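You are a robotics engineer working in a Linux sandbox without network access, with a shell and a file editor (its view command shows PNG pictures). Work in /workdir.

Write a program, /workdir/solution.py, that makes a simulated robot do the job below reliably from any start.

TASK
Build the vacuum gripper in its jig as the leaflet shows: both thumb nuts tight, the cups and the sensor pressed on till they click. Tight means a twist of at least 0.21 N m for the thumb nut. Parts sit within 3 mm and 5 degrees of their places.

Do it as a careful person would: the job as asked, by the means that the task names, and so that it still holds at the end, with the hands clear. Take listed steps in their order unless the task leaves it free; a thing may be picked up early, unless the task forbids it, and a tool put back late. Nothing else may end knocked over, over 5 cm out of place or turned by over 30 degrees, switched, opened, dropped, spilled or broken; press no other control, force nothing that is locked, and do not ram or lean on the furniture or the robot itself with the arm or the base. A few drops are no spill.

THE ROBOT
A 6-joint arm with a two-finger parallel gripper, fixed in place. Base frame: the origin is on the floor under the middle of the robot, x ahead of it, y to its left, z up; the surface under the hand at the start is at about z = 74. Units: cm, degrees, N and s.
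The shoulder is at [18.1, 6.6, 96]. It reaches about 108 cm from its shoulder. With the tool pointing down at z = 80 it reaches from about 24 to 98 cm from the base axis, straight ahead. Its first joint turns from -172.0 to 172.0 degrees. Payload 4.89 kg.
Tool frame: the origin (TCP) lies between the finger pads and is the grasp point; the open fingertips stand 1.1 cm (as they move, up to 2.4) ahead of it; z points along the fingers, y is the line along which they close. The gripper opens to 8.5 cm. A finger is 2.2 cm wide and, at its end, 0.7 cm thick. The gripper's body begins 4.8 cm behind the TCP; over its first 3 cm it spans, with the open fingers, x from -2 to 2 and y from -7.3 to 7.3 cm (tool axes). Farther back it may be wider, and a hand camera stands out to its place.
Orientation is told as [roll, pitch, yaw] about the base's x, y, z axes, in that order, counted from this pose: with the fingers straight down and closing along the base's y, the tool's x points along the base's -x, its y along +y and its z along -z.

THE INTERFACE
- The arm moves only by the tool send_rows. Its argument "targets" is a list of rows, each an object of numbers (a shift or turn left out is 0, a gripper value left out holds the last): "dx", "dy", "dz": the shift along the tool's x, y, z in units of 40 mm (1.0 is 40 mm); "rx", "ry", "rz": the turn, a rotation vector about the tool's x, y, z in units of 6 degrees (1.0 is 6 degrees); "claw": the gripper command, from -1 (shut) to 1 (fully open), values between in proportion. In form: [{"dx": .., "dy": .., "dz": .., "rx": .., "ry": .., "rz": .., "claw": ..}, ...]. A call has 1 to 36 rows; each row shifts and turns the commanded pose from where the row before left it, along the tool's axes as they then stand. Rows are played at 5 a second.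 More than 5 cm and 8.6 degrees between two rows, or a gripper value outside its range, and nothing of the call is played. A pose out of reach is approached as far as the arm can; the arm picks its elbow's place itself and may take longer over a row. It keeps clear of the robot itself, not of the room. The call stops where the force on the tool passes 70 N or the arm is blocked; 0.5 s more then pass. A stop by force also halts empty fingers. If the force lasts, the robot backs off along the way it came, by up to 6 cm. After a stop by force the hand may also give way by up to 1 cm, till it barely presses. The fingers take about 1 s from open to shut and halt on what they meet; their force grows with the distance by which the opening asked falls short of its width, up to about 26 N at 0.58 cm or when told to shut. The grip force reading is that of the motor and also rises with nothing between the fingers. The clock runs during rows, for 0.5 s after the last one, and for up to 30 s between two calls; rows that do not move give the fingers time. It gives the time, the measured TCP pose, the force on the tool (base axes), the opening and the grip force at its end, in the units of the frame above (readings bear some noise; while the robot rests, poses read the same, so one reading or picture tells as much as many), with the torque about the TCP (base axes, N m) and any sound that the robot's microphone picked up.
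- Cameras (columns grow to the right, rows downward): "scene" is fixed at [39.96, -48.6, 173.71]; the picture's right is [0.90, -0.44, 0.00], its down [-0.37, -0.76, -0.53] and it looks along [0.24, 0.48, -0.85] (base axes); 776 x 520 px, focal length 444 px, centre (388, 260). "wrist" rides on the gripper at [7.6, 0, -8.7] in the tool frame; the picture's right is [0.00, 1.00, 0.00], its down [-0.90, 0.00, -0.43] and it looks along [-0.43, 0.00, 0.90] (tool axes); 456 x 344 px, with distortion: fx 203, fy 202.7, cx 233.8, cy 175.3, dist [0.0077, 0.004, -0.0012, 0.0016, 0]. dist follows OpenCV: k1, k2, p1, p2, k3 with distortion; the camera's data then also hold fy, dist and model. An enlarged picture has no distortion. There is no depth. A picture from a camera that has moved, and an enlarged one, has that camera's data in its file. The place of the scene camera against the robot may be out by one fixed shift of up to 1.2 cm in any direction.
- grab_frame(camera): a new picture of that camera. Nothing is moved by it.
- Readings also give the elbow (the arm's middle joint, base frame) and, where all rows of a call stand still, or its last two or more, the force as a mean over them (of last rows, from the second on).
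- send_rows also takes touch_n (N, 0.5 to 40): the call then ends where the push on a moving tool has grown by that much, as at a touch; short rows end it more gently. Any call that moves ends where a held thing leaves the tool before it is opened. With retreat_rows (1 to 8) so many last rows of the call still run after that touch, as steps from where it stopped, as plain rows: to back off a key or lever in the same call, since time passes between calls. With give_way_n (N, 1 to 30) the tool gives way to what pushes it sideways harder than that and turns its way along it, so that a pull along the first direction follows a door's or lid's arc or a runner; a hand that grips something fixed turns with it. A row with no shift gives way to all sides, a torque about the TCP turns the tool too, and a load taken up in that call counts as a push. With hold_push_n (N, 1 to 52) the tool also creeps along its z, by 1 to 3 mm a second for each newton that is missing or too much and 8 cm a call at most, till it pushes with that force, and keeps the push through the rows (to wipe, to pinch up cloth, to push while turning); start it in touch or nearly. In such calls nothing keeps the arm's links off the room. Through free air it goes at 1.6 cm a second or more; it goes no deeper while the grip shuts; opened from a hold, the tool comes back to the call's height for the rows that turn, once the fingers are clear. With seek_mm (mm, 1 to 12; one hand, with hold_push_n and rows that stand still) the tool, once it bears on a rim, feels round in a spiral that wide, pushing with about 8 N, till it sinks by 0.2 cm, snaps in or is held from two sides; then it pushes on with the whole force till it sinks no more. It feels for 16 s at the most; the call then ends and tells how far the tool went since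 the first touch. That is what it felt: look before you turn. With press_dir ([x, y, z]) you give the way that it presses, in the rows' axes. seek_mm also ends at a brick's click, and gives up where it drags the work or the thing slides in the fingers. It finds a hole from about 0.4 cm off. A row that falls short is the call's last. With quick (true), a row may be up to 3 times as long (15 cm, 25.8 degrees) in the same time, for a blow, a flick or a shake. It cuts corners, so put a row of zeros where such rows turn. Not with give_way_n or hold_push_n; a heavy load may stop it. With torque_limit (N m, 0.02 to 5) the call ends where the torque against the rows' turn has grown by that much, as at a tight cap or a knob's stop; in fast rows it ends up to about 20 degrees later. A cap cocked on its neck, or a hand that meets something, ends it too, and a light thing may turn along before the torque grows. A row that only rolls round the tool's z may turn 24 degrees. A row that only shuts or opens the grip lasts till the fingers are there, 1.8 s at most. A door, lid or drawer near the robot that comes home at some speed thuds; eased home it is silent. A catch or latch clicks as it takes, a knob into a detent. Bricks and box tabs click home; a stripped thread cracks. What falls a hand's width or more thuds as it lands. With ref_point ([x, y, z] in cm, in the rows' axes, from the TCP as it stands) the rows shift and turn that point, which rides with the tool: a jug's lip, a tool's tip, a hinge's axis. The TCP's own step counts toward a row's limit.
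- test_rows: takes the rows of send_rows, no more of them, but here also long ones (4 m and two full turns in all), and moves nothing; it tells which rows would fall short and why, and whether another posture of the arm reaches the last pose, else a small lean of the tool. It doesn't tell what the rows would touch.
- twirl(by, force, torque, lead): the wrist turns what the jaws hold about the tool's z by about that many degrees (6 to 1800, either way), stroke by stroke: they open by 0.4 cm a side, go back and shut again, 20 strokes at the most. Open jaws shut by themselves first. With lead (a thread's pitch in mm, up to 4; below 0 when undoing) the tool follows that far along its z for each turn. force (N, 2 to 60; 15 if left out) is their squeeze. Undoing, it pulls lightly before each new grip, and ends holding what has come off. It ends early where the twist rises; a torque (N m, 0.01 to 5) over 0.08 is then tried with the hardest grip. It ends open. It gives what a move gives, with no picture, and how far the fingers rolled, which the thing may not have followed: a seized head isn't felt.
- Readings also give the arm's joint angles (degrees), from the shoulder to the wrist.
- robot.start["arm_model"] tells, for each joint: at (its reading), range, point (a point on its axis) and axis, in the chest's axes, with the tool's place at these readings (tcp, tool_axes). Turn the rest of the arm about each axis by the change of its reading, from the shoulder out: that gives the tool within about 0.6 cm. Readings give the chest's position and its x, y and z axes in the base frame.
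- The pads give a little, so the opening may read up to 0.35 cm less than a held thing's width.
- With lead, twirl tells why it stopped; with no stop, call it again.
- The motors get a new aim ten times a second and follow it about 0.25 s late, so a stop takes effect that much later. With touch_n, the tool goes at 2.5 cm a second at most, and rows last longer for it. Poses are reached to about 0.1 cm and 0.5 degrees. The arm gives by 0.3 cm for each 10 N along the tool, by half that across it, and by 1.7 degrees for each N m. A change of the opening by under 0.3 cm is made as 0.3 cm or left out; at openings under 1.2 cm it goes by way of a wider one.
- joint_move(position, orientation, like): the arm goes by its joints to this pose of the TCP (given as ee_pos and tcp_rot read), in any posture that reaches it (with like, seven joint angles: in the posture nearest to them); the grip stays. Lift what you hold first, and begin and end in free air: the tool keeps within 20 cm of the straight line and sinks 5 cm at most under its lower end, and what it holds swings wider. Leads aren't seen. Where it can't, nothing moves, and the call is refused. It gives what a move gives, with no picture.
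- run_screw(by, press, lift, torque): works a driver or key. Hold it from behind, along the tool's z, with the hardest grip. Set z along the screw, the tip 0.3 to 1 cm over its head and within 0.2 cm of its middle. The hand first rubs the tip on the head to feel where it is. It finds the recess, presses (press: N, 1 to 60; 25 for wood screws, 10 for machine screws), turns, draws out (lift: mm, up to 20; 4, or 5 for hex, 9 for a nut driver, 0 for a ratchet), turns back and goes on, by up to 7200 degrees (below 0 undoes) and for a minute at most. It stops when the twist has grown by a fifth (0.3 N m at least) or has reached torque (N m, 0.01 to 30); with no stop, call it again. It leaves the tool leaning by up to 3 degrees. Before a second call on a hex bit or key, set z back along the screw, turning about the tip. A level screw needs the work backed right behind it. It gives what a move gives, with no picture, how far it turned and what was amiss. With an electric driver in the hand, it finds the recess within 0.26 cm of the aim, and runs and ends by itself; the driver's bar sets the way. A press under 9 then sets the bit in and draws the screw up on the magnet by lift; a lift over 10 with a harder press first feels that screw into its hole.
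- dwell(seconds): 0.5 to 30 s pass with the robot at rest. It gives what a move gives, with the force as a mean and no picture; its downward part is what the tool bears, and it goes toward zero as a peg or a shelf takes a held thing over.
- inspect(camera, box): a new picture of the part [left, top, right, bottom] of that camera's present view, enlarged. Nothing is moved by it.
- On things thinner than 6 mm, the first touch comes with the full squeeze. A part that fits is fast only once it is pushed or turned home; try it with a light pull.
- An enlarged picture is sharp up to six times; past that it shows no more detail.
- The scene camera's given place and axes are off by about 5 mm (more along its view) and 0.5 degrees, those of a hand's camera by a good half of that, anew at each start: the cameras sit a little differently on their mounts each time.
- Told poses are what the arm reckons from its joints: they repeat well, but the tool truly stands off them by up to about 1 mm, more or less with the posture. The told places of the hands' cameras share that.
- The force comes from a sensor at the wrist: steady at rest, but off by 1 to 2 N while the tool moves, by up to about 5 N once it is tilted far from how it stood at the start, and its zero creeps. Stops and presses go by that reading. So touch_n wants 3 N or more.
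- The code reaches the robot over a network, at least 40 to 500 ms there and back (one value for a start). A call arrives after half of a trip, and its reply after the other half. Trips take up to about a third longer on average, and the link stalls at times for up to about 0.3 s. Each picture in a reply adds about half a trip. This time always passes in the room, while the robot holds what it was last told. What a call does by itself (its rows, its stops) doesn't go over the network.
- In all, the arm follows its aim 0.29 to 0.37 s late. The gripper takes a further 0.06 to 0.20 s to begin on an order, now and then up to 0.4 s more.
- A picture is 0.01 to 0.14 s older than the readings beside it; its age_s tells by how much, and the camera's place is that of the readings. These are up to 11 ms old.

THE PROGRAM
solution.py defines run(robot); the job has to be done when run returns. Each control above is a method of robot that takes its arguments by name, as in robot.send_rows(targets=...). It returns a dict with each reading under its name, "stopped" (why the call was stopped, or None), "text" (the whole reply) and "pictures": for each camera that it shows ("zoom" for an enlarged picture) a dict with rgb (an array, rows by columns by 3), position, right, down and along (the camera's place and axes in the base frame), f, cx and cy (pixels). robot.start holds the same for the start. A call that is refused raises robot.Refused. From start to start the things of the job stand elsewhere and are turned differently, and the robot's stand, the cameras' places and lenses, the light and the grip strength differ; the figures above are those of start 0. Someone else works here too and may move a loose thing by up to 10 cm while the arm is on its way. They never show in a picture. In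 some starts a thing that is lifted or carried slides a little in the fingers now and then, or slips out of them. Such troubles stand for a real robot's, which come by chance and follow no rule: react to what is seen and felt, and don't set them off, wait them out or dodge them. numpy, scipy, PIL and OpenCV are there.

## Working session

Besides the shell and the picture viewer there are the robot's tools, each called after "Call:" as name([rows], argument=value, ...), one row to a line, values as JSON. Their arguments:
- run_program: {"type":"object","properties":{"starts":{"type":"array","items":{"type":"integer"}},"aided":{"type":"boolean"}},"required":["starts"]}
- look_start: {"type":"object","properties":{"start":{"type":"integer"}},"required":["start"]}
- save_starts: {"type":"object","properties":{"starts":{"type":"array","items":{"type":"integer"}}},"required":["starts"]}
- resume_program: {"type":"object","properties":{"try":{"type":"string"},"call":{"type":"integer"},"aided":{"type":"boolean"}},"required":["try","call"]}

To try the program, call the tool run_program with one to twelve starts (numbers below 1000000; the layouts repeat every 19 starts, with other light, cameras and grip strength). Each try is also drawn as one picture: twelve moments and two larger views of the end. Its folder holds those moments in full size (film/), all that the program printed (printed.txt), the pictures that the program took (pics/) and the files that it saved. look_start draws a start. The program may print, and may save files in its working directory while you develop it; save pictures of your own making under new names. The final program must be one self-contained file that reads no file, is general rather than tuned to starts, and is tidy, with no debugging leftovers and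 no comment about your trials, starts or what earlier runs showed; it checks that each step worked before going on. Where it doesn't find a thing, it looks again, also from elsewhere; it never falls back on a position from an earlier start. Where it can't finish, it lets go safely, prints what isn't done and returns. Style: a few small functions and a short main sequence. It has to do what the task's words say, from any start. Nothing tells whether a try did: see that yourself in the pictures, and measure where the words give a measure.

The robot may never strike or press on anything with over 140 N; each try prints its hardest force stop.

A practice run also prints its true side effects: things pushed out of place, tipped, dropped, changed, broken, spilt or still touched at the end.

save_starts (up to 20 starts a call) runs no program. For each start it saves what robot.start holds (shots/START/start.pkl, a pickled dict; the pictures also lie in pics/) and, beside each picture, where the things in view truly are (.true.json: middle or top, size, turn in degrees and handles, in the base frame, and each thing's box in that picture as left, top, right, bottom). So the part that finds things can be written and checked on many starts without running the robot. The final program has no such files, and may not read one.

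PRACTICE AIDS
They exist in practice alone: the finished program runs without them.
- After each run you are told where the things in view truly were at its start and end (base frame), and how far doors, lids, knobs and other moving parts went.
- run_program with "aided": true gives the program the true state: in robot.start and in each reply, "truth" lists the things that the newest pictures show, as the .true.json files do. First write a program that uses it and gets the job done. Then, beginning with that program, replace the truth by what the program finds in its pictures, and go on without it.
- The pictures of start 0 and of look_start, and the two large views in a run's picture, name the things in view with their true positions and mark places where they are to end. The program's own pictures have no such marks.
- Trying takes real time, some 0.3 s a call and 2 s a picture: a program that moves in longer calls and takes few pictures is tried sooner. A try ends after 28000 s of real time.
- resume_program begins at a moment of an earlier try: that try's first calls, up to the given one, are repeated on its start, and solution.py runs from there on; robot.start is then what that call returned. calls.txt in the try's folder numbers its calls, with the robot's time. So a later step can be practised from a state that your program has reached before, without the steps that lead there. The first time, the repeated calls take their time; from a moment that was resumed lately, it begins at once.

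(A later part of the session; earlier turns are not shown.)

Call:
run_program(starts=[145,146,147,148,149,150,151,152,153,154,155,156])

```text
start 145: the program ran to its end; ended at 1193 s after 439 calls; force stops 0; side effects: none; picture: runs/042_start145/film.png
truly, at the start (base frame, cm): arm flange middle [53.8, 18.5, 78.5], turned -109.0 degrees; flat gasket middle [77.5, 34.0, 75.2], turned -89.0 degrees; vacuum manifold middle [74.8, 47.9, 75.3], turned 17.0 degrees; gripper beam middle [91.6, 13.1, 74.6], turned 86.0 degrees; keeper strip middle [93.5, -28.6, 75.3], turned -87.0 degrees; ejector cartridge middle [72.9, -38.9, 75.6], turned 135.0 degrees; filter cartridge middle [51.7, -23.6, 75.6], turned 100.0 degrees; ejector cartridge middle [80.7, -45.2, 75.6], turned -155.0 degrees; cup stem middle [65.0, 2.6, 76.2], turned -39.0 degrees; cup stem middle [69.8, -16.7, 76.2], turned -86.0 degrees; cup stem middle [63.7, -23.4, 76.2], turned 158.0 degrees; cup stem middle [74.7, -23.9, 76.2], turned 30.0 degrees; thumb nut middle [72.6, -1.5, 74.7], turned -145.0 degrees; thumb nut middle [84.9, 35.7, 74.7], turned -6.0 degrees; suction cup middle [87.0, -19.8, 75.2], turned -95.0 degrees; suction cup middle [80.8, -49.3, 75.2], turned -172.0 degrees
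truly, at the end (base frame, cm): arm flange middle [82.0, -3.0, 79.5], turned -90.0 degrees; flat gasket middle [82.0, -3.1, 77.6], turned -90.0 degrees; vacuum manifold middle [82.0, -2.9, 79.0], turned 89.0 degrees; gripper beam middle [82.0, -3.0, 80.9], turned 90.0 degrees; keeper strip middle [82.0, -3.0, 81.8], turned -90.0 degrees; cup stem middle [82.0, -11.2, 82.8], turned 51.0 degrees; cup stem middle [82.0, 5.2, 82.8], turned 7.0 degrees; cup stem middle [82.0, -15.0, 82.8], turned -112.0 degrees; cup stem middle [82.1, 9.0, 82.8], turned 120.0 degrees; thumb nut middle [82.0, 0.4, 82.8], turned -95.0 degrees; thumb nut middle [82.0, -6.4, 82.8], turned 52.0 degrees; suction cup middle [82.0, 5.2, 85.4], turned -90.0 degrees; suction cup middle [82.0, -11.2, 85.4], turned -82.0 degrees; suction cup middle [82.1, 9.0, 85.4], turned 156.0 degrees; suction cup middle [82.0, -15.0, 85.4], turned -173.0 degrees; part sensor middle [82.0, -3.0, 83.2], turned 63.0 degrees
The gripper is built.

start 146: the program ran to its end; ended at 1008 s after 435 calls; force stops 0; side effects: none; picture: runs/042_start146/film.png
truly, at the start (base frame, cm): arm flange middle [66.0, 5.2, 78.5], turned -86.0 degrees; flat gasket middle [77.7, 38.2, 75.2], turned -91.0 degrees; vacuum manifold middle [83.0, 25.1, 75.3], turned -102.0 degrees; gripper beam middle [92.0, 23.8, 74.6], turned -86.0 degrees; keeper strip middle [92.2, -19.8, 75.3], turned -87.0 degrees; ejector cartridge middle [77.9, -39.2, 75.6], turned -91.0 degrees; filter cartridge middle [86.5, -40.8, 75.6], turned 179.0 degrees; ejector cartridge middle [58.3, -9.0, 75.6], turned -74.0 degrees; cup stem middle [60.1, -4.4, 76.2], turned 96.0 degrees; cup stem middle [84.1, -13.5, 76.2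], turned 83.0 degrees; cup stem middle [72.0, -14.7, 76.2], turned 150.0 degrees; cup stem middle [68.5, -10.5, 76.2], turned 19.0 degrees; thumb nut middle [69.7, 17.6, 74.7], turned -25.0 degrees; thumb nut middle [66.7, 27.4, 74.7], turned -14.0 degrees; suction cup middle [55.7, -38.7, 75.2], turned -73.0 degrees; suction cup middle [60.1, 2.6, 75.2], turned 74.0 degrees
truly, at the end (base frame, cm): arm flange middle [82.0, 2.0, 79.5], turned -90.0 degrees; flat gasket middle [82.0, 2.0, 77.6], turned -90.0 degrees; vacuum manifold middle [82.0, 2.0, 79.0], turned -90.0 degrees; gripper beam middle [82.0, 1.9, 80.9], turned -90.0 degrees; keeper strip middle [82.0, 2.0, 81.8], turned -90.0 degrees; cup stem middle [82.1, -10.0, 82.8], turned -173.0 degrees; cup stem middle [81.9, 13.9, 82.8], turned 58.0 degrees; cup stem middle [82.1, -6.3, 82.8], turned -120.0 degrees; cup stem middle [81.9, 10.1, 82.8], turned 109.0 degrees; thumb nut middle [82.0, -1.4, 82.8], turned 29.0 degrees; thumb nut middle [82.0, 5.4, 82.8], turned 30.0 degrees; suction cup middle [82.1, -10.0, 85.4], turned 17.0 degrees; suction cup middle [82.1, -6.3, 85.4], turned 164.0 degrees; suction cup middle [81.9, 13.9, 85.4], turned 49.0 degrees; suction cup middle [81.9, 10.1, 85.4], turned -61.0 degrees; part sensor middle [82.0, 2.0, 83.2], turned 5.0 degrees
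The gripper is built.

start 147: the program ran to its end; ended at 1191 s after 461 calls; force stops 0; side effects: none; picture: runs/042_start147/film.png
truly, at the start (base frame, cm): arm flange middle [59.8, 1.9, 78.5], turned 111.0 degrees; flat gasket middle [68.3, 44.1, 75.2], turned -85.0 degrees; vacuum manifold middle [55.2, 13.8, 75.3], turned 21.0 degrees; gripper beam middle [88.5, 42.5, 74.6], turned -82.0 degrees; keeper strip middle [83.0, -13.5, 75.3], turned -90.0 degrees; ejector cartridge middle [88.7, -22.4, 75.6], turned -52.0 degrees; filter cartridge middle [86.7, -27.5, 75.6], turned -6.0 degrees; ejector cartridge middle [65.1, -9.9, 75.6], turned -179.0 degrees; cup stem middle [64.4, 17.6, 76.2], turned 14.0 degrees; cup stem middle [77.8, -25.1, 76.2], turned 135.0 degrees; cup stem middle [41.3, -13.3, 76.2], turned 41.0 degrees; cup stem middle [92.5, -23.2, 76.2], turned 122.0 degrees; thumb nut middle [57.7, 49.2, 74.7], turned -77.0 degrees; thumb nut middle [73.0, 56.2, 74.7], turned -47.0 degrees; suction cup middle [83.3, 12.0, 75.2], turned 108.0 degrees; suction cup middle [58.9, -26.5, 75.2], turned 155.0 degrees
truly, at the end (base frame, cm): arm flange middle [72.0, 7.0, 79.5], turned 90.0 degrees; flat gasket middle [72.0, 7.0, 77.6], turned -90.0 degrees; vacuum manifold middle [72.0, 7.0, 79.0], turned 90.0 degrees; gripper beam middle [72.0, 7.0, 80.9], turned -91.0 degrees; keeper strip middle [72.0, 6.9, 81.8], turned -90.0 degrees; cup stem middle [72.1, 15.1, 82.8], turned 103.0 degrees; cup stem middle [72.1, 18.9, 82.8], turned -135.0 degrees; cup stem middle [71.9, -1.3, 82.8], turned 131.0 degrees; cup stem middle [71.9, -5.0, 82.8], turned -150.0 degrees; thumb nut middle [72.0, 3.6, 82.8], turned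 -23.0 degrees; thumb nut middle [72.0, 10.4, 82.8], turned 4.0 degrees; suction cup middle [72.1, 15.1, 85.4], turned -163.0 degrees; suction cup middle [71.9, -5.0, 85.4], turned -124.0 degrees; suction cup middle [72.1, 18.9, 85.4], turned -171.0 degrees; suction cup middle [71.9, -1.3, 85.4], turned -106.0 degrees; part sensor middle [72.0, 6.9, 83.2], turned 137.0 degrees
Trying again: the manifold is not where it was.
The gripper is built.

start 148: the program ran to its end; ended at 1187 s after 489 calls; force stops 0; side effects: none; picture: runs/042_start148/film.png
truly, at the start (base frame, cm): arm flange middle [60.7, 30.4, 78.5], turned -109.0 degrees; flat gasket middle [73.3, 34.1, 75.2], turned -97.0 degrees; vacuum manifold middle [64.0, 18.0, 75.3], turned 170.0 degrees; gripper beam middle [87.3, 19.1, 74.6], turned -84.0 degrees; keeper strip middle [89.4, -22.2, 75.3], turned -93.0 degrees; ejector cartridge middle [86.7, -45.0, 75.6], turned 115.0 degrees; filter cartridge middle [69.8, -20.0, 75.6], turned 57.0 degrees; ejector cartridge middle [85.6, -3.1, 75.6], turned 159.0 degrees; cup stem middle [66.3, -1.5, 76.2], turned -43.0 degrees; cup stem middle [65.1, -18.7, 76.2], turned -21.0 degrees; cup stem middle [74.7, -44.5, 76.2], turned 156.0 degrees; cup stem middle [68.5, -6.4, 76.2], turned -174.0 degrees; thumb nut middle [64.9, 4.5, 74.7], turned 148.0 degrees; thumb nut middle [97.4, 28.7, 74.7], turned 88.0 degrees; suction cup middle [67.5, -31.4, 75.2], turned 55.0 degrees; suction cup middle [51.7, -21.9, 75.2], turned -64.0 degrees
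truly, at the end (base frame, cm): arm flange middle [77.0, -3.0, 79.5], turned -90.0 degrees; flat gasket middle [77.0, -3.0, 77.6], turned -90.0 degrees; vacuum manifold middle [77.0, -3.1, 79.0], turned -90.0 degrees; gripper beam middle [77.0, -3.0, 80.9], turned -90.0 degrees; keeper strip middle [77.0, -3.0, 81.8], turned -90.0 degrees; cup stem middle [77.1, 5.1, 82.8], turned -117.0 degrees; cup stem middle [77.0, -15.0, 82.8], turned 69.0 degrees; cup stem middle [77.0, -11.2, 82.8], turned -114.0 degrees; cup stem middle [77.0, 9.0, 82.8], turned -84.0 degrees; thumb nut middle [77.0, -6.4, 82.8], turned -163.0 degrees; thumb nut middle [77.0, 0.4, 82.8], turned 147.0 degrees; suction cup middle [77.0, 9.0, 85.4], turned 144.0 degrees; suction cup middle [77.0, -11.2, 85.4], turned 25.0 degrees; suction cup middle [77.1, 5.1, 85.4], turned -48.0 degrees; suction cup middle [77.0, -15.0, 85.4], turned 62.0 degrees; part sensor middle [77.0, -3.0, 83.2], turned -177.0 degrees
Trying again: the nut slipped.
The gripper is built.

start 149: the program ran to its end; ended at 1031 s after 450 calls; force stops 0; side effects: none; picture: runs/042_start149/film.png
truly, at the start (base frame, cm): arm flange middle [48.9, 15.6, 78.5], turned -65.0 degrees; flat gasket middle [68.0, 38.5, 75.2], turned -90.0 degrees; vacuum manifold middle [86.0, 46.3, 75.3], turned -19.0 degrees; gripper beam middle [83.6, 17.4, 74.6], turned -90.0 degrees; keeper strip middle [83.0, -18.5, 75.3], turned -90.0 degrees; ejector cartridge middle [62.7, -25.1, 75.6], turned -22.0 degrees; filter cartridge middle [53.5, -7.4, 75.6], turned -83.0 degrees; ejector cartridge middle [78.6, -13.3, 75.6], turned -173.0 degrees; cup stem middle [61.1, -12.0, 76.2], turned -63.0 degrees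; cup stem middle [84.8, -0.3, 76.2], turned 124.0 degrees; cup stem middle [61.3, -16.9, 76.2], turned 56.0 degrees; cup stem middle [52.1, -32.9, 76.2], turned 129.0 degrees; thumb nut middle [74.5, 29.0, 74.7], turned 167.0 degrees; thumb nut middle [64.3, 50.9, 74.7], turned -27.0 degrees; suction cup middle [60.7, 4.2, 75.2], turned -116.0 degrees; suction cup middle [50.3, -2.9, 75.2], turned 27.0 degrees
truly, at the end (base frame, cm): arm flange middle [72.0, 2.0, 79.5], turned -90.0 degrees; flat gasket middle [72.0, 1.9, 77.6], turned -91.0 degrees; vacuum manifold middle [72.0, 1.9, 79.0], turned -91.0 degrees; gripper beam middle [72.0, 2.0, 80.9], turned -90.0 degrees; keeper strip middle [72.0, 1.9, 81.8], turned -90.0 degrees; cup stem middle [72.0, 10.2, 82.8], turned -114.0 degrees; cup stem middle [72.1, -6.3, 82.8], turned -146.0 degrees; cup stem middle [72.0, 13.9, 82.8], turned 148.0 degrees; cup stem middle [72.1, -10.0, 82.8], turned -141.0 degrees; thumb nut middle [72.0, 5.4, 82.8], turned -152.0 degrees; thumb nut middle [72.0, -1.4, 82.8], turned 25.0 degrees; suction cup middle [72.0, 13.9, 85.4], turned -27.0 degrees; suction cup middle [72.1, -6.3, 85.4], turned 118.0 degrees; suction cup middle [72.0, 10.2, 85.4], turned 143.0 degrees; suction cup middle [72.1, -10.0, 85.4], turned 29.0 degrees; part sensor middle [72.0, 1.9, 83.2], turned -37.0 degrees
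The gripper is built.

start 150: the program ran to its end; ended at 1565 s after 668 calls; force stops 0; side effects: none; picture: runs/042_start150/film.png
truly, at the start (base frame, cm): arm flange middle [53.8, 26.4, 78.5], turned -25.0 degrees; flat gasket middle [73.0, 43.5, 75.2], turned -90.0 degrees; vacuum manifold middle [76.6, 30.8, 75.3], turned -99.0 degrees; gripper beam middle [87.3, 33.5, 74.6], turned -86.0 degrees; keeper strip middle [88.2, -15.1, 75.3], turned -89.0 degrees; ejector cartridge middle [92.8, -14.2, 75.6], turned 84.0 degrees; filter cartridge middle [76.7, -39.6, 75.6], turned -158.0 degrees; ejector cartridge middle [83.5, -22.3, 75.6], turned -141.0 degrees; cup stem middle [54.9, -29.3, 76.2], turned 135.0 degrees; cup stem middle [68.7, -10.9, 76.2], turned -81.0 degrees; cup stem middle [64.8, 1.5, 76.2], turned -116.0 degrees; cup stem middle [64.5, -3.3, 76.2], turned -117.0 degrees; thumb nut middle [65.2, 11.5, 74.7], turned -50.0 degrees; thumb nut middle [102.0, 29.2, 74.7], turned -110.0 degrees; suction cup middle [52.8, -20.5, 75.2], turned 112.0 degrees; suction cup middle [69.2, 6.3, 75.2], turned -99.0 degrees
truly, at the end (base frame, cm): arm flange middle [77.0, 7.0, 79.5], turned -90.0 degrees; flat gasket middle [77.0, 7.1, 77.6], turned -89.0 degrees; vacuum manifold middle [77.0, 7.0, 79.0], turned -90.0 degrees; gripper beam middle [77.0, 6.9, 80.9], turned -90.0 degrees; keeper strip middle [77.0, 6.9, 81.8], turned -90.0 degrees; cup stem middle [77.0, -1.3, 82.8], turned -135.0 degrees; cup stem middle [77.0, -5.1, 82.8], turned 9.0 degrees; cup stem middle [77.1, 15.1, 82.8], turned -66.0 degrees; cup stem middle [77.1, 18.9, 82.8], turned -26.0 degrees; thumb nut middle [77.0, 3.6, 82.8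], turned 5.0 degrees; thumb nut middle [77.0, 10.4, 82.8], turned -61.0 degrees; suction cup middle [77.0, -1.3, 85.4], turned -158.0 degrees; suction cup middle [77.0, -5.1, 85.4], turned -9.0 degrees; suction cup middle [77.1, 18.9, 85.4], turned 11.0 degrees; suction cup middle [77.1, 15.1, 85.4], turned 101.0 degrees; part sensor middle [77.0, 6.9, 83.2], turned -11.0 degrees
Trying again: the cup slipped.
Trying again: the sensor is not where it was.
Trying again: the sensor slipped.
Trying again: the sensor slipped.
Trying again: the sensor cannot be got into a good grip.
The gripper is built.

start 151: the program ran to its end; ended at 1301 s after 505 calls; force stops 0; side effects: none; picture: runs/042_start151/film.png
truly, at the start (base frame, cm): arm flange middle [70.8, 55.0, 78.5], turned -163.0 degrees; flat gasket middle [73.3, 42.8, 75.2], turned -86.0 degrees; vacuum manifold middle [52.5, 20.3, 75.3], turned 93.0 degrees; gripper beam middle [83.0, 38.8, 74.6], turned 96.0 degrees; keeper strip middle [86.6, -19.5, 75.3], turned -95.0 degrees; ejector cartridge middle [94.7, -21.9, 75.6], turned -91.0 degrees; filter cartridge middle [68.1, -31.5, 75.6], turned -16.0 degrees; ejector cartridge middle [83.8, -37.6, 75.6], turned 52.0 degrees; cup stem middle [60.7, 23.0, 76.2], turned -75.0 degrees; cup stem middle [91.1, 4.9, 76.2], turned -147.0 degrees; cup stem middle [67.9, -6.6, 76.2], turned -32.0 degrees; cup stem middle [57.2, -6.4, 76.2], turned 97.0 degrees; thumb nut middle [101.7, 32.9, 74.7], turned -119.0 degrees; thumb nut middle [65.8, 25.4, 74.7], turned -29.0 degrees; suction cup middle [69.0, -13.7, 75.2], turned -177.0 degrees; suction cup middle [64.1, 7.9, 75.2], turned -140.0 degrees
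truly, at the end (base frame, cm): arm flange middle [77.0, 7.0, 79.5], turned -90.0 degrees; flat gasket middle [77.0, 7.0, 77.6], turned -90.0 degrees; vacuum manifold middle [77.0, 7.0, 79.0], turned 90.0 degrees; gripper beam middle [77.0, 7.0, 80.9], turned 91.0 degrees; keeper strip middle [77.0, 7.0, 81.8], turned -89.0 degrees; cup stem middle [77.1, -1.2, 82.8], turned 15.0 degrees; cup stem middle [77.0, 15.2, 82.8], turned -56.0 degrees; cup stem middle [76.9, 19.0, 82.8], turned 59.0 degrees; cup stem middle [77.1, -5.0, 82.8], turned -172.0 degrees; thumb nut middle [77.0, 10.4, 82.8], turned -67.0 degrees; thumb nut middle [77.0, 3.6, 82.8], turned 30.0 degrees; suction cup middle [77.0, 15.2, 85.4], turned -86.0 degrees; suction cup middle [77.1, -1.2, 85.4], turned -51.0 degrees; suction cup middle [77.1, -5.0, 85.4], turned -137.0 degrees; suction cup middle [76.9, 19.0, 85.4], turned 147.0 degrees; part sensor middle [77.0, 7.0, 83.2], turned 100.0 degrees
The gripper is built.

start 152: the program ran to its end; ended at 1116 s after 496 calls; force stops 0; side effects: none; picture: runs/042_start152/film.png
truly, at the start (base frame, cm): arm flange middle [83.0, 53.1, 78.5], turned -57.0 degrees; flat gasket middle [67.8, 38.2, 75.2], turned -91.0 degrees; vacuum manifold middle [50.3, 39.9, 75.3], turned 9.0 degrees; gripper beam middle [82.1, 23.9, 74.6], turned -76.0 degrees; keeper strip middle [86.1, -20.0, 75.0], turned -96.0 degrees; ejector cartridge middle [55.8, -23.6, 75.6], turned -86.0 degrees; filter cartridge middle [78.6, -30.4, 75.6], turned 50.0 degrees; ejector cartridge middle [71.3, -43.1, 75.6], turned -24.0 degrees; cup stem middle [58.5, -17.6, 76.2], turned 134.0 degrees; cup stem middle [49.9, -3.8, 76.2], turned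 125.0 degrees; cup stem middle [58.9, -2.5, 76.2], turned 120.0 degrees; cup stem middle [64.5, -16.4, 76.2], turned 166.0 degrees; thumb nut middle [61.1, 29.5, 74.7], turned 34.0 degrees; thumb nut middle [94.8, 30.2, 74.7], turned -153.0 degrees; suction cup middle [57.4, 6.9, 75.2], turned -80.0 degrees; suction cup middle [54.6, -9.7, 75.2], turned 81.0 degrees
truly, at the end (base frame, cm): arm flange middle [72.0, 2.0, 79.5], turned -90.0 degrees; flat gasket middle [72.0, 1.9, 77.6], turned -90.0 degrees; vacuum manifold middle [72.0, 2.0, 79.0], turned 90.0 degrees; gripper beam middle [72.0, 1.9, 80.9], turned -90.0 degrees; keeper strip middle [72.0, 2.0, 81.8], turned -90.0 degrees; cup stem middle [72.1, -10.1, 82.8], turned -136.0 degrees; cup stem middle [72.1, -6.3, 82.8], turned -144.0 degrees; cup stem middle [72.0, 10.1, 82.8], turned -149.0 degrees; cup stem middle [71.9, 14.0, 82.8], turned 85.0 degrees; thumb nut middle [72.0, -1.4, 82.8], turned 81.0 degrees; thumb nut middle [72.0, 5.4, 82.8], turned -103.0 degrees; suction cup middle [72.0, 10.1, 85.4], turned 11.0 degrees; suction cup middle [72.1, -10.1, 85.4], turned 172.0 degrees; suction cup middle [71.9, 14.0, 85.4], turned -72.0 degrees; suction cup middle [72.1, -6.3, 85.4], turned -166.0 degrees; part sensor middle [72.0, 2.0, 83.2], turned -162.0 degrees
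The gripper is built.

start 153: the program ran to its end; ended at 1124 s after 530 calls; force stops 0; side effects: none; picture: runs/042_start153/film.png
truly, at the start (base frame, cm): arm flange middle [49.3, -2.0, 78.5], turned 131.0 degrees; flat gasket middle [67.9, 37.9, 75.2], turned -89.0 degrees; vacuum manifold middle [64.3, 24.1, 75.3], turned -4.0 degrees; gripper beam middle [82.2, 21.3, 74.6], turned -93.0 degrees; keeper strip middle [83.0, -18.5, 75.3], turned -90.0 degrees; ejector cartridge middle [41.6, -10.1, 75.6], turned -5.0 degrees; filter cartridge middle [78.5, -17.1, 75.6], turned 96.0 degrees; ejector cartridge middle [68.3, -27.5, 75.9], turned -40.0 degrees; cup stem middle [54.0, -12.5, 76.2], turned 124.0 degrees; cup stem middle [75.9, -46.3, 76.2], turned -77.0 degrees; cup stem middle [60.7, 9.9, 76.2], turned -168.0 degrees; cup stem middle [56.1, -16.6, 76.2], turned -116.0 degrees; thumb nut middle [74.3, 28.5, 74.7], turned 155.0 degrees; thumb nut middle [73.4, 47.2, 74.7], turned -3.0 degrees; suction cup middle [51.0, -25.6, 75.2], turned 112.0 degrees; suction cup middle [63.3, -27.4, 75.2], turned -103.0 degrees
truly, at the end (base frame, cm): arm flange middle [72.0, 2.0, 79.5], turned 90.0 degrees; flat gasket middle [72.0, 2.0, 77.6], turned -90.0 degrees; vacuum manifold middle [72.0, 2.0, 79.0], turned 90.0 degrees; gripper beam middle [72.0, 2.0, 80.9], turned -90.0 degrees; keeper strip middle [72.0, 1.9, 81.8], turned -90.0 degrees; cup stem middle [72.0, 14.0, 82.8], turned -146.0 degrees; cup stem middle [72.0, -6.2, 82.8], turned 13.0 degrees; cup stem middle [72.0, -10.0, 82.8], turned -78.0 degrees; cup stem middle [72.0, 10.2, 82.8], turned 169.0 degrees; thumb nut middle [72.0, -1.4, 82.8],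 turned -147.0 degrees; thumb nut middle [72.0, 5.4, 82.8], turned 44.0 degrees; suction cup middle [72.0, 10.2, 85.4], turned 128.0 degrees; suction cup middle [72.0, -6.2, 85.4], turned 89.0 degrees; suction cup middle [72.0, -10.0, 85.4], turned 17.0 degrees; suction cup middle [72.0, 14.0, 85.4], turned 124.0 degrees; part sensor middle [72.0, 1.9, 83.2], turned 13.0 degrees
Trying again: the cup is not where it was.
Trying again: the cup has slid in the fingers.
Trying again: the cup has slid in the fingers.
The gripper is built.

start 154: the program ran to its end; ended at 1189 s after 488 calls; force stops 0; side effects: none; picture: runs/042_start154/film.png
truly, at the start (base frame, cm): arm flange middle [53.0, -1.5, 78.5], turned 167.0 degrees; flat gasket middle [63.0, 18.5, 75.2], turned -90.0 degrees; vacuum manifold middle [67.6, 4.7, 75.3], turned -41.0 degrees; gripper beam middle [79.4, 8.9, 74.6], turned 92.0 degrees; keeper strip middle [80.0, -38.4, 75.3], turned -87.0 degrees; ejector cartridge middle [57.8, -34.9, 75.6], turned 23.0 degrees; filter cartridge middle [73.4, -27.0, 75.6], turned 135.0 degrees; ejector cartridge middle [46.7, -36.8, 75.6], turned -47.0 degrees; cup stem middle [46.5, -41.3, 76.2], turned -68.0 degrees; cup stem middle [59.3, -65.2, 76.2], turned -88.0 degrees; cup stem middle [82.5, -20.3, 76.2], turned -45.0 degrees; cup stem middle [45.6, -20.1, 76.2], turned 37.0 degrees; thumb nut middle [82.4, 29.2, 74.7], turned -57.0 degrees; thumb nut middle [67.9, 29.3, 74.7], turned 140.0 degrees; suction cup middle [74.4, -62.7, 75.2], turned 35.0 degrees; suction cup middle [57.5, -12.2, 75.2], turned -63.0 degrees
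truly, at the end (base frame, cm): arm flange middle [67.0, -18.0, 79.5], turned 90.0 degrees; vacuum manifold middle [67.0, -18.1, 79.0], turned -90.0 degrees; gripper beam middle [67.1, -18.1, 80.9], turned 90.0 degrees; keeper strip middle [67.0, -18.1, 81.8], turned -90.0 degrees; cup stem middle [67.1, -9.9, 82.8], turned 124.0 degrees; thumb nut middle [67.0, -21.4, 82.8], turned -18.0 degrees; thumb nut middle [67.0, -14.6, 82.8], turned 165.0 degrees; suction cup middle [67.1, -6.1, 85.4], turned 125.0 degrees; suction cup middle [67.1, -30.1, 85.4], turned 27.0 degrees; suction cup middle [67.1, -26.3, 85.4], turned 135.0 degrees; suction cup middle [67.1, -9.9, 85.4], turned 87.0 degrees; part sensor middle [67.0, -18.1, 83.2], turned -36.0 degrees; leaflet middle [95.8, -18.0, 87.3], turned -88.0 degrees
Trying again: the stem slipped.
Trying again: the fingers missed the nut.
The gripper is built.

start 155: the program ran to its end; ended at 1014 s after 450 calls; force stops 0; side effects: none; picture: runs/042_start155/film.png
truly, at the start (base frame, cm): arm flange middle [77.7, 42.8, 78.5], turned 19.0 degrees; flat gasket middle [68.0, 28.5, 75.2], turned -90.0 degrees; vacuum manifold middle [44.7, 11.3, 75.3], turned -110.0 degrees; gripper beam middle [91.9, 21.4, 74.6], turned -106.0 degrees; keeper strip middle [83.6, -28.2, 75.3], turned -81.0 degrees; ejector cartridge middle [52.9, -9.1, 75.6], turned -90.0 degrees; filter cartridge middle [61.8, -45.6, 75.6], turned 84.0 degrees; ejector cartridge middle [55.6, -35.1, 75.6], turned -120.0 degrees; cup stem middle [73.9, -55.6, 76.2], turned 96.0 degrees; cup stem middle [57.7, -47.5, 76.2], turned 133.0 degrees; cup stem middle [72.1, -41.6, 76.2], turned -80.0 degrees; cup stem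 middle [57.0, -30.0, 76.2], turned -18.0 degrees; thumb nut middle [62.4, 0.5, 74.7], turned -110.0 degrees; thumb nut middle [52.7, 1.7, 74.7], turned -126.0 degrees; suction cup middle [44.5, -33.7, 75.2], turned -70.0 degrees; suction cup middle [60.1, -17.9, 75.2], turned -24.0 degrees
truly, at the end (base frame, cm): arm flange middle [72.0, -8.0, 79.5], turned 90.0 degrees; flat gasket middle [72.0, -8.0, 77.6], turned -91.0 degrees; vacuum manifold middle [72.1, -8.0, 79.0], turned -90.0 degrees; gripper beam middle [72.0, -8.1, 80.9], turned -91.0 degrees; keeper strip middle [72.0, -8.0, 81.8], turned -90.0 degrees; cup stem middle [72.0, -16.2, 82.8], turned -170.0 degrees; cup stem middle [72.1, 0.1, 82.8], turned -137.0 degrees; cup stem middle [72.2, 3.9, 82.8], turned 11.0 degrees; cup stem middle [71.9, -20.0, 82.8], turned 74.0 degrees; thumb nut middle [72.0, -4.6, 82.8], turned -66.0 degrees; thumb nut middle [72.0, -11.4, 82.8], turned -72.0 degrees; suction cup middle [72.1, 0.1, 85.4], turned 19.0 degrees; suction cup middle [72.0, -16.2, 85.4], turned 55.0 degrees; suction cup middle [72.2, 3.9, 85.4], turned 99.0 degrees; suction cup middle [71.9, -20.0, 85.4], turned -77.0 degrees; part sensor middle [72.0, -8.0, 83.2], turned -103.0 degrees
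Trying again: the cup is not where it was.
The gripper is built.

start 156: the program ran to its end; ended at 1290 s after 562 calls; force stops 0; side effects: none; picture: runs/042_start156/film.png
truly, at the start (base frame, cm): arm flange middle [63.8, 5.2, 78.5], turned 8.0 degrees; flat gasket middle [73.2, 48.3, 75.2], turned -93.0 degrees; vacuum manifold middle [51.5, 10.6, 75.3], turned -78.0 degrees; gripper beam middle [86.4, 37.5, 74.6], turned -175.0 degrees; keeper strip middle [89.8, -9.7, 75.3], turned -89.0 degrees; ejector cartridge middle [61.0, -26.7, 75.6], turned -106.0 degrees; filter cartridge middle [85.5, -1.5, 75.6], turned 70.0 degrees; ejector cartridge middle [85.5, 22.6, 75.6], turned -141.0 degrees; cup stem middle [91.7, 7.5, 76.2], turned -163.0 degrees; cup stem middle [67.1, -8.0, 76.2], turned 168.0 degrees; cup stem middle [58.0, -8.6, 76.2], turned -4.0 degrees; cup stem middle [59.8, -20.8, 76.2], turned 105.0 degrees; thumb nut middle [82.6, 49.5, 74.7], turned -171.0 degrees; thumb nut middle [62.6, 39.2, 74.7], turned 34.0 degrees; suction cup middle [65.6, -24.8, 75.2], turned -71.0 degrees; suction cup middle [53.4, -0.4, 75.2], turned -2.0 degrees
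truly, at the end (base frame, cm): arm flange middle [77.0, 11.9, 79.5], turned 90.0 degrees; flat gasket middle [77.1, 12.0, 77.6], turned -90.0 degrees; vacuum manifold middle [77.1, 12.0, 79.0], turned -90.0 degrees; gripper beam middle [77.1, 11.9, 80.9], turned -90.0 degrees; keeper strip middle [77.0, 11.9, 81.8], turned -90.0 degrees; cup stem middle [77.0, 23.9, 82.8], turned -91.0 degrees; cup stem middle [77.2, -0.1, 82.8], turned -101.0 degrees; cup stem middle [77.2, 3.7, 82.8], turned 78.0 degrees; cup stem middle [77.1, 20.1, 82.8], turned -168.0 degrees; thumb nut middle [77.1, 8.5, 82.8], turned -125.0 degrees; thumb nut middle [77.1, 15.3, 82.8], turned 74.0 degrees; suction cup middle [77.2, 3.7, 85.4], turned 19.0 degrees; suction cup middle [77.2, -0.1, 85.4], turned 88.0 degrees; suction cup middle [77.1, 20.1, 85.4], turned -71.0 degrees; suction cup middle [77.0, 23.9, 85.4], turned 132.0 degrees; part sensor middle [77.1, 12.0, 83.2], turned 148.0 degrees
Trying again: the manifold is not where it was.
Trying again: the keeper slipped.
Trying again: the keeper slipped.
Trying again: the keeper slipped.
Trying again: the sensor did not click.
The gripper is built.
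```

View /workdir/runs/042_start154/film.png

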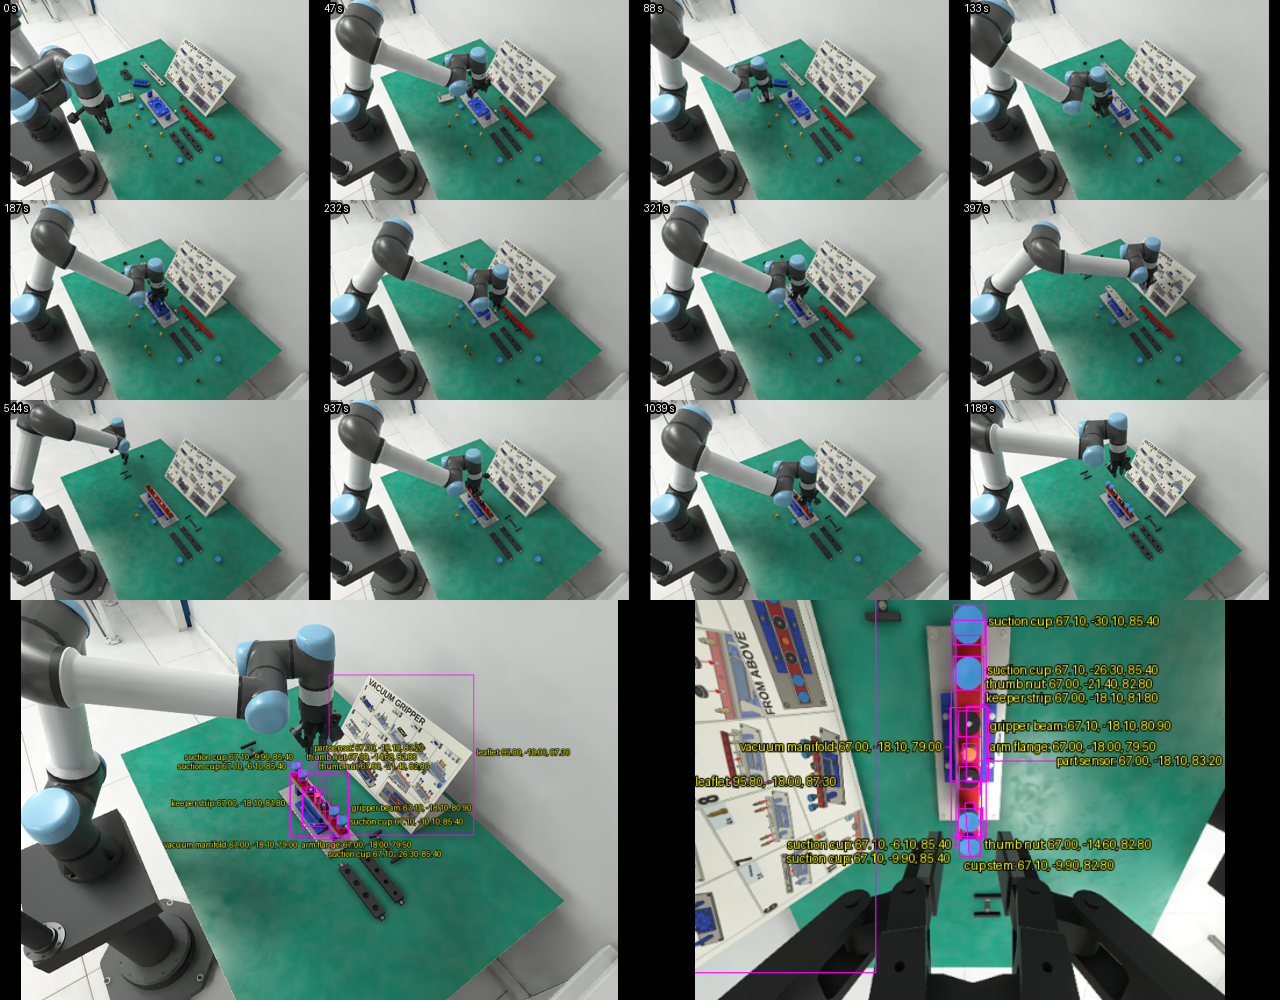

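```bash
cd /workdir; ls runs/042_start156 runs/042_start156/film; head -c 1500 runs/042_start156/calls.txt; tail -22 runs/042_start156/calls.txt | cut -c1-220
```

```text
runs/042_start156:
calls.txt
film
film.png
pics
printed.txt
solution.py

runs/042_start156/film:
00_0s.png
01_46s.png
02_97s.png
03_141s.png
04_201s.png
05_278s.png
06_345s.png
07_478s.png
08_713s.png
09_980s.png
10_1146s.png
11_1290s.png
1 0.9 s send_rows
2 2.5 s send_rows
3 2.6 s inspect
4 5.6 s send_rows
5 5.7 s inspect
6 8.1 s send_rows
7 8.2 s inspect
8 10.8 s send_rows
9 10.8 s inspect
10 14.2 s send_rows
11 14.3 s inspect
12 17.4 s send_rows
13 17.5 s inspect
14 19.7 s send_rows
15 19.8 s inspect
16 22.2 s send_rows
17 22.4 s inspect
18 24.8 s send_rows
19 24.9 s inspect
20 40.4 s send_rows
21 40.5 s inspect
22 42.5 s send_rows
23 42.6 s inspect
24 45.8 s send_rows
25 45.9 s inspect
26 49.8 s send_rows
27 49.9 s inspect
28 51.6 s send_rows
29 51.7 s inspect
30 53.4 s send_rows
31 53.5 s inspect
32 72.3 s send_rows
33 72.4 s inspect
34 74.8 s send_rows
35 74.9 s inspect
36 76.4 s send_rows
37 78.4 s send_rows
38 80.6 s send_rows
39 80.7 s inspect
40 82.0 s send_rows
41 85.4 s send_rows
42 88.0 s send_rows
43 88.1 s inspect
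44 90.3 s send_rows
45 91.4 s send_rows
46 92.4 s send_rows
47 94.3 s send_rows
48 95.7 s send_rows
49 97.1 s send_rows
50 98.5 s send_rows
51 98.5 s inspect
52 102.0 s send_rows
53 102.1 s inspect
54 104.4 s send_rows
55 104.5 s inspect
56 105.7 s send_rows
57 107.8 s send_rows
58 110.0 s send_rows
59 110.1 s inspect
60 111.4 s send_rows
61 114.2 s send_rows
62 117.5 s send_rows
63 120.0 s send_rows
64 120.2 s inspect
65 122.3 s send_rows
66 123.2 s send_rows
67 124.2 s send_rows
68 125.2 s send_rows
69 130.3 s send_rows
70 131.7 s send_rows
71 133.0 s send_rows
72 134.0 s send_rows
73 134.1 s inspect
74 141.1 s send_rows
75 141.2 s inspect
76 143.1 s send_rows
77 143.2 s inspect
78 1541 1252.7 s send_rows
542 1255.1 s send_rows
543 1256.0 s send_rows
544 1257.4 s send_rows
545 1258.3 s send_rows
546 1258.5 s inspect
547 1265.2 s send_rows
548 1265.3 s inspect
549 1268.2 s send_rows
550 1269.1 s send_rows
551 1270.1 s send_rows
552 1271.0 s send_rows
553 1273.4 s send_rows
554 1274.5 s send_rows
555 1275.9 s send_rows
556 1276.9 s send_rows
557 1277.0 s inspect
558 1283.9 s send_rows
559 1284.0 s inspect
560 1287.1 s send_rows
561 1287.2 s inspect
562 1290.0 s send_rows
```

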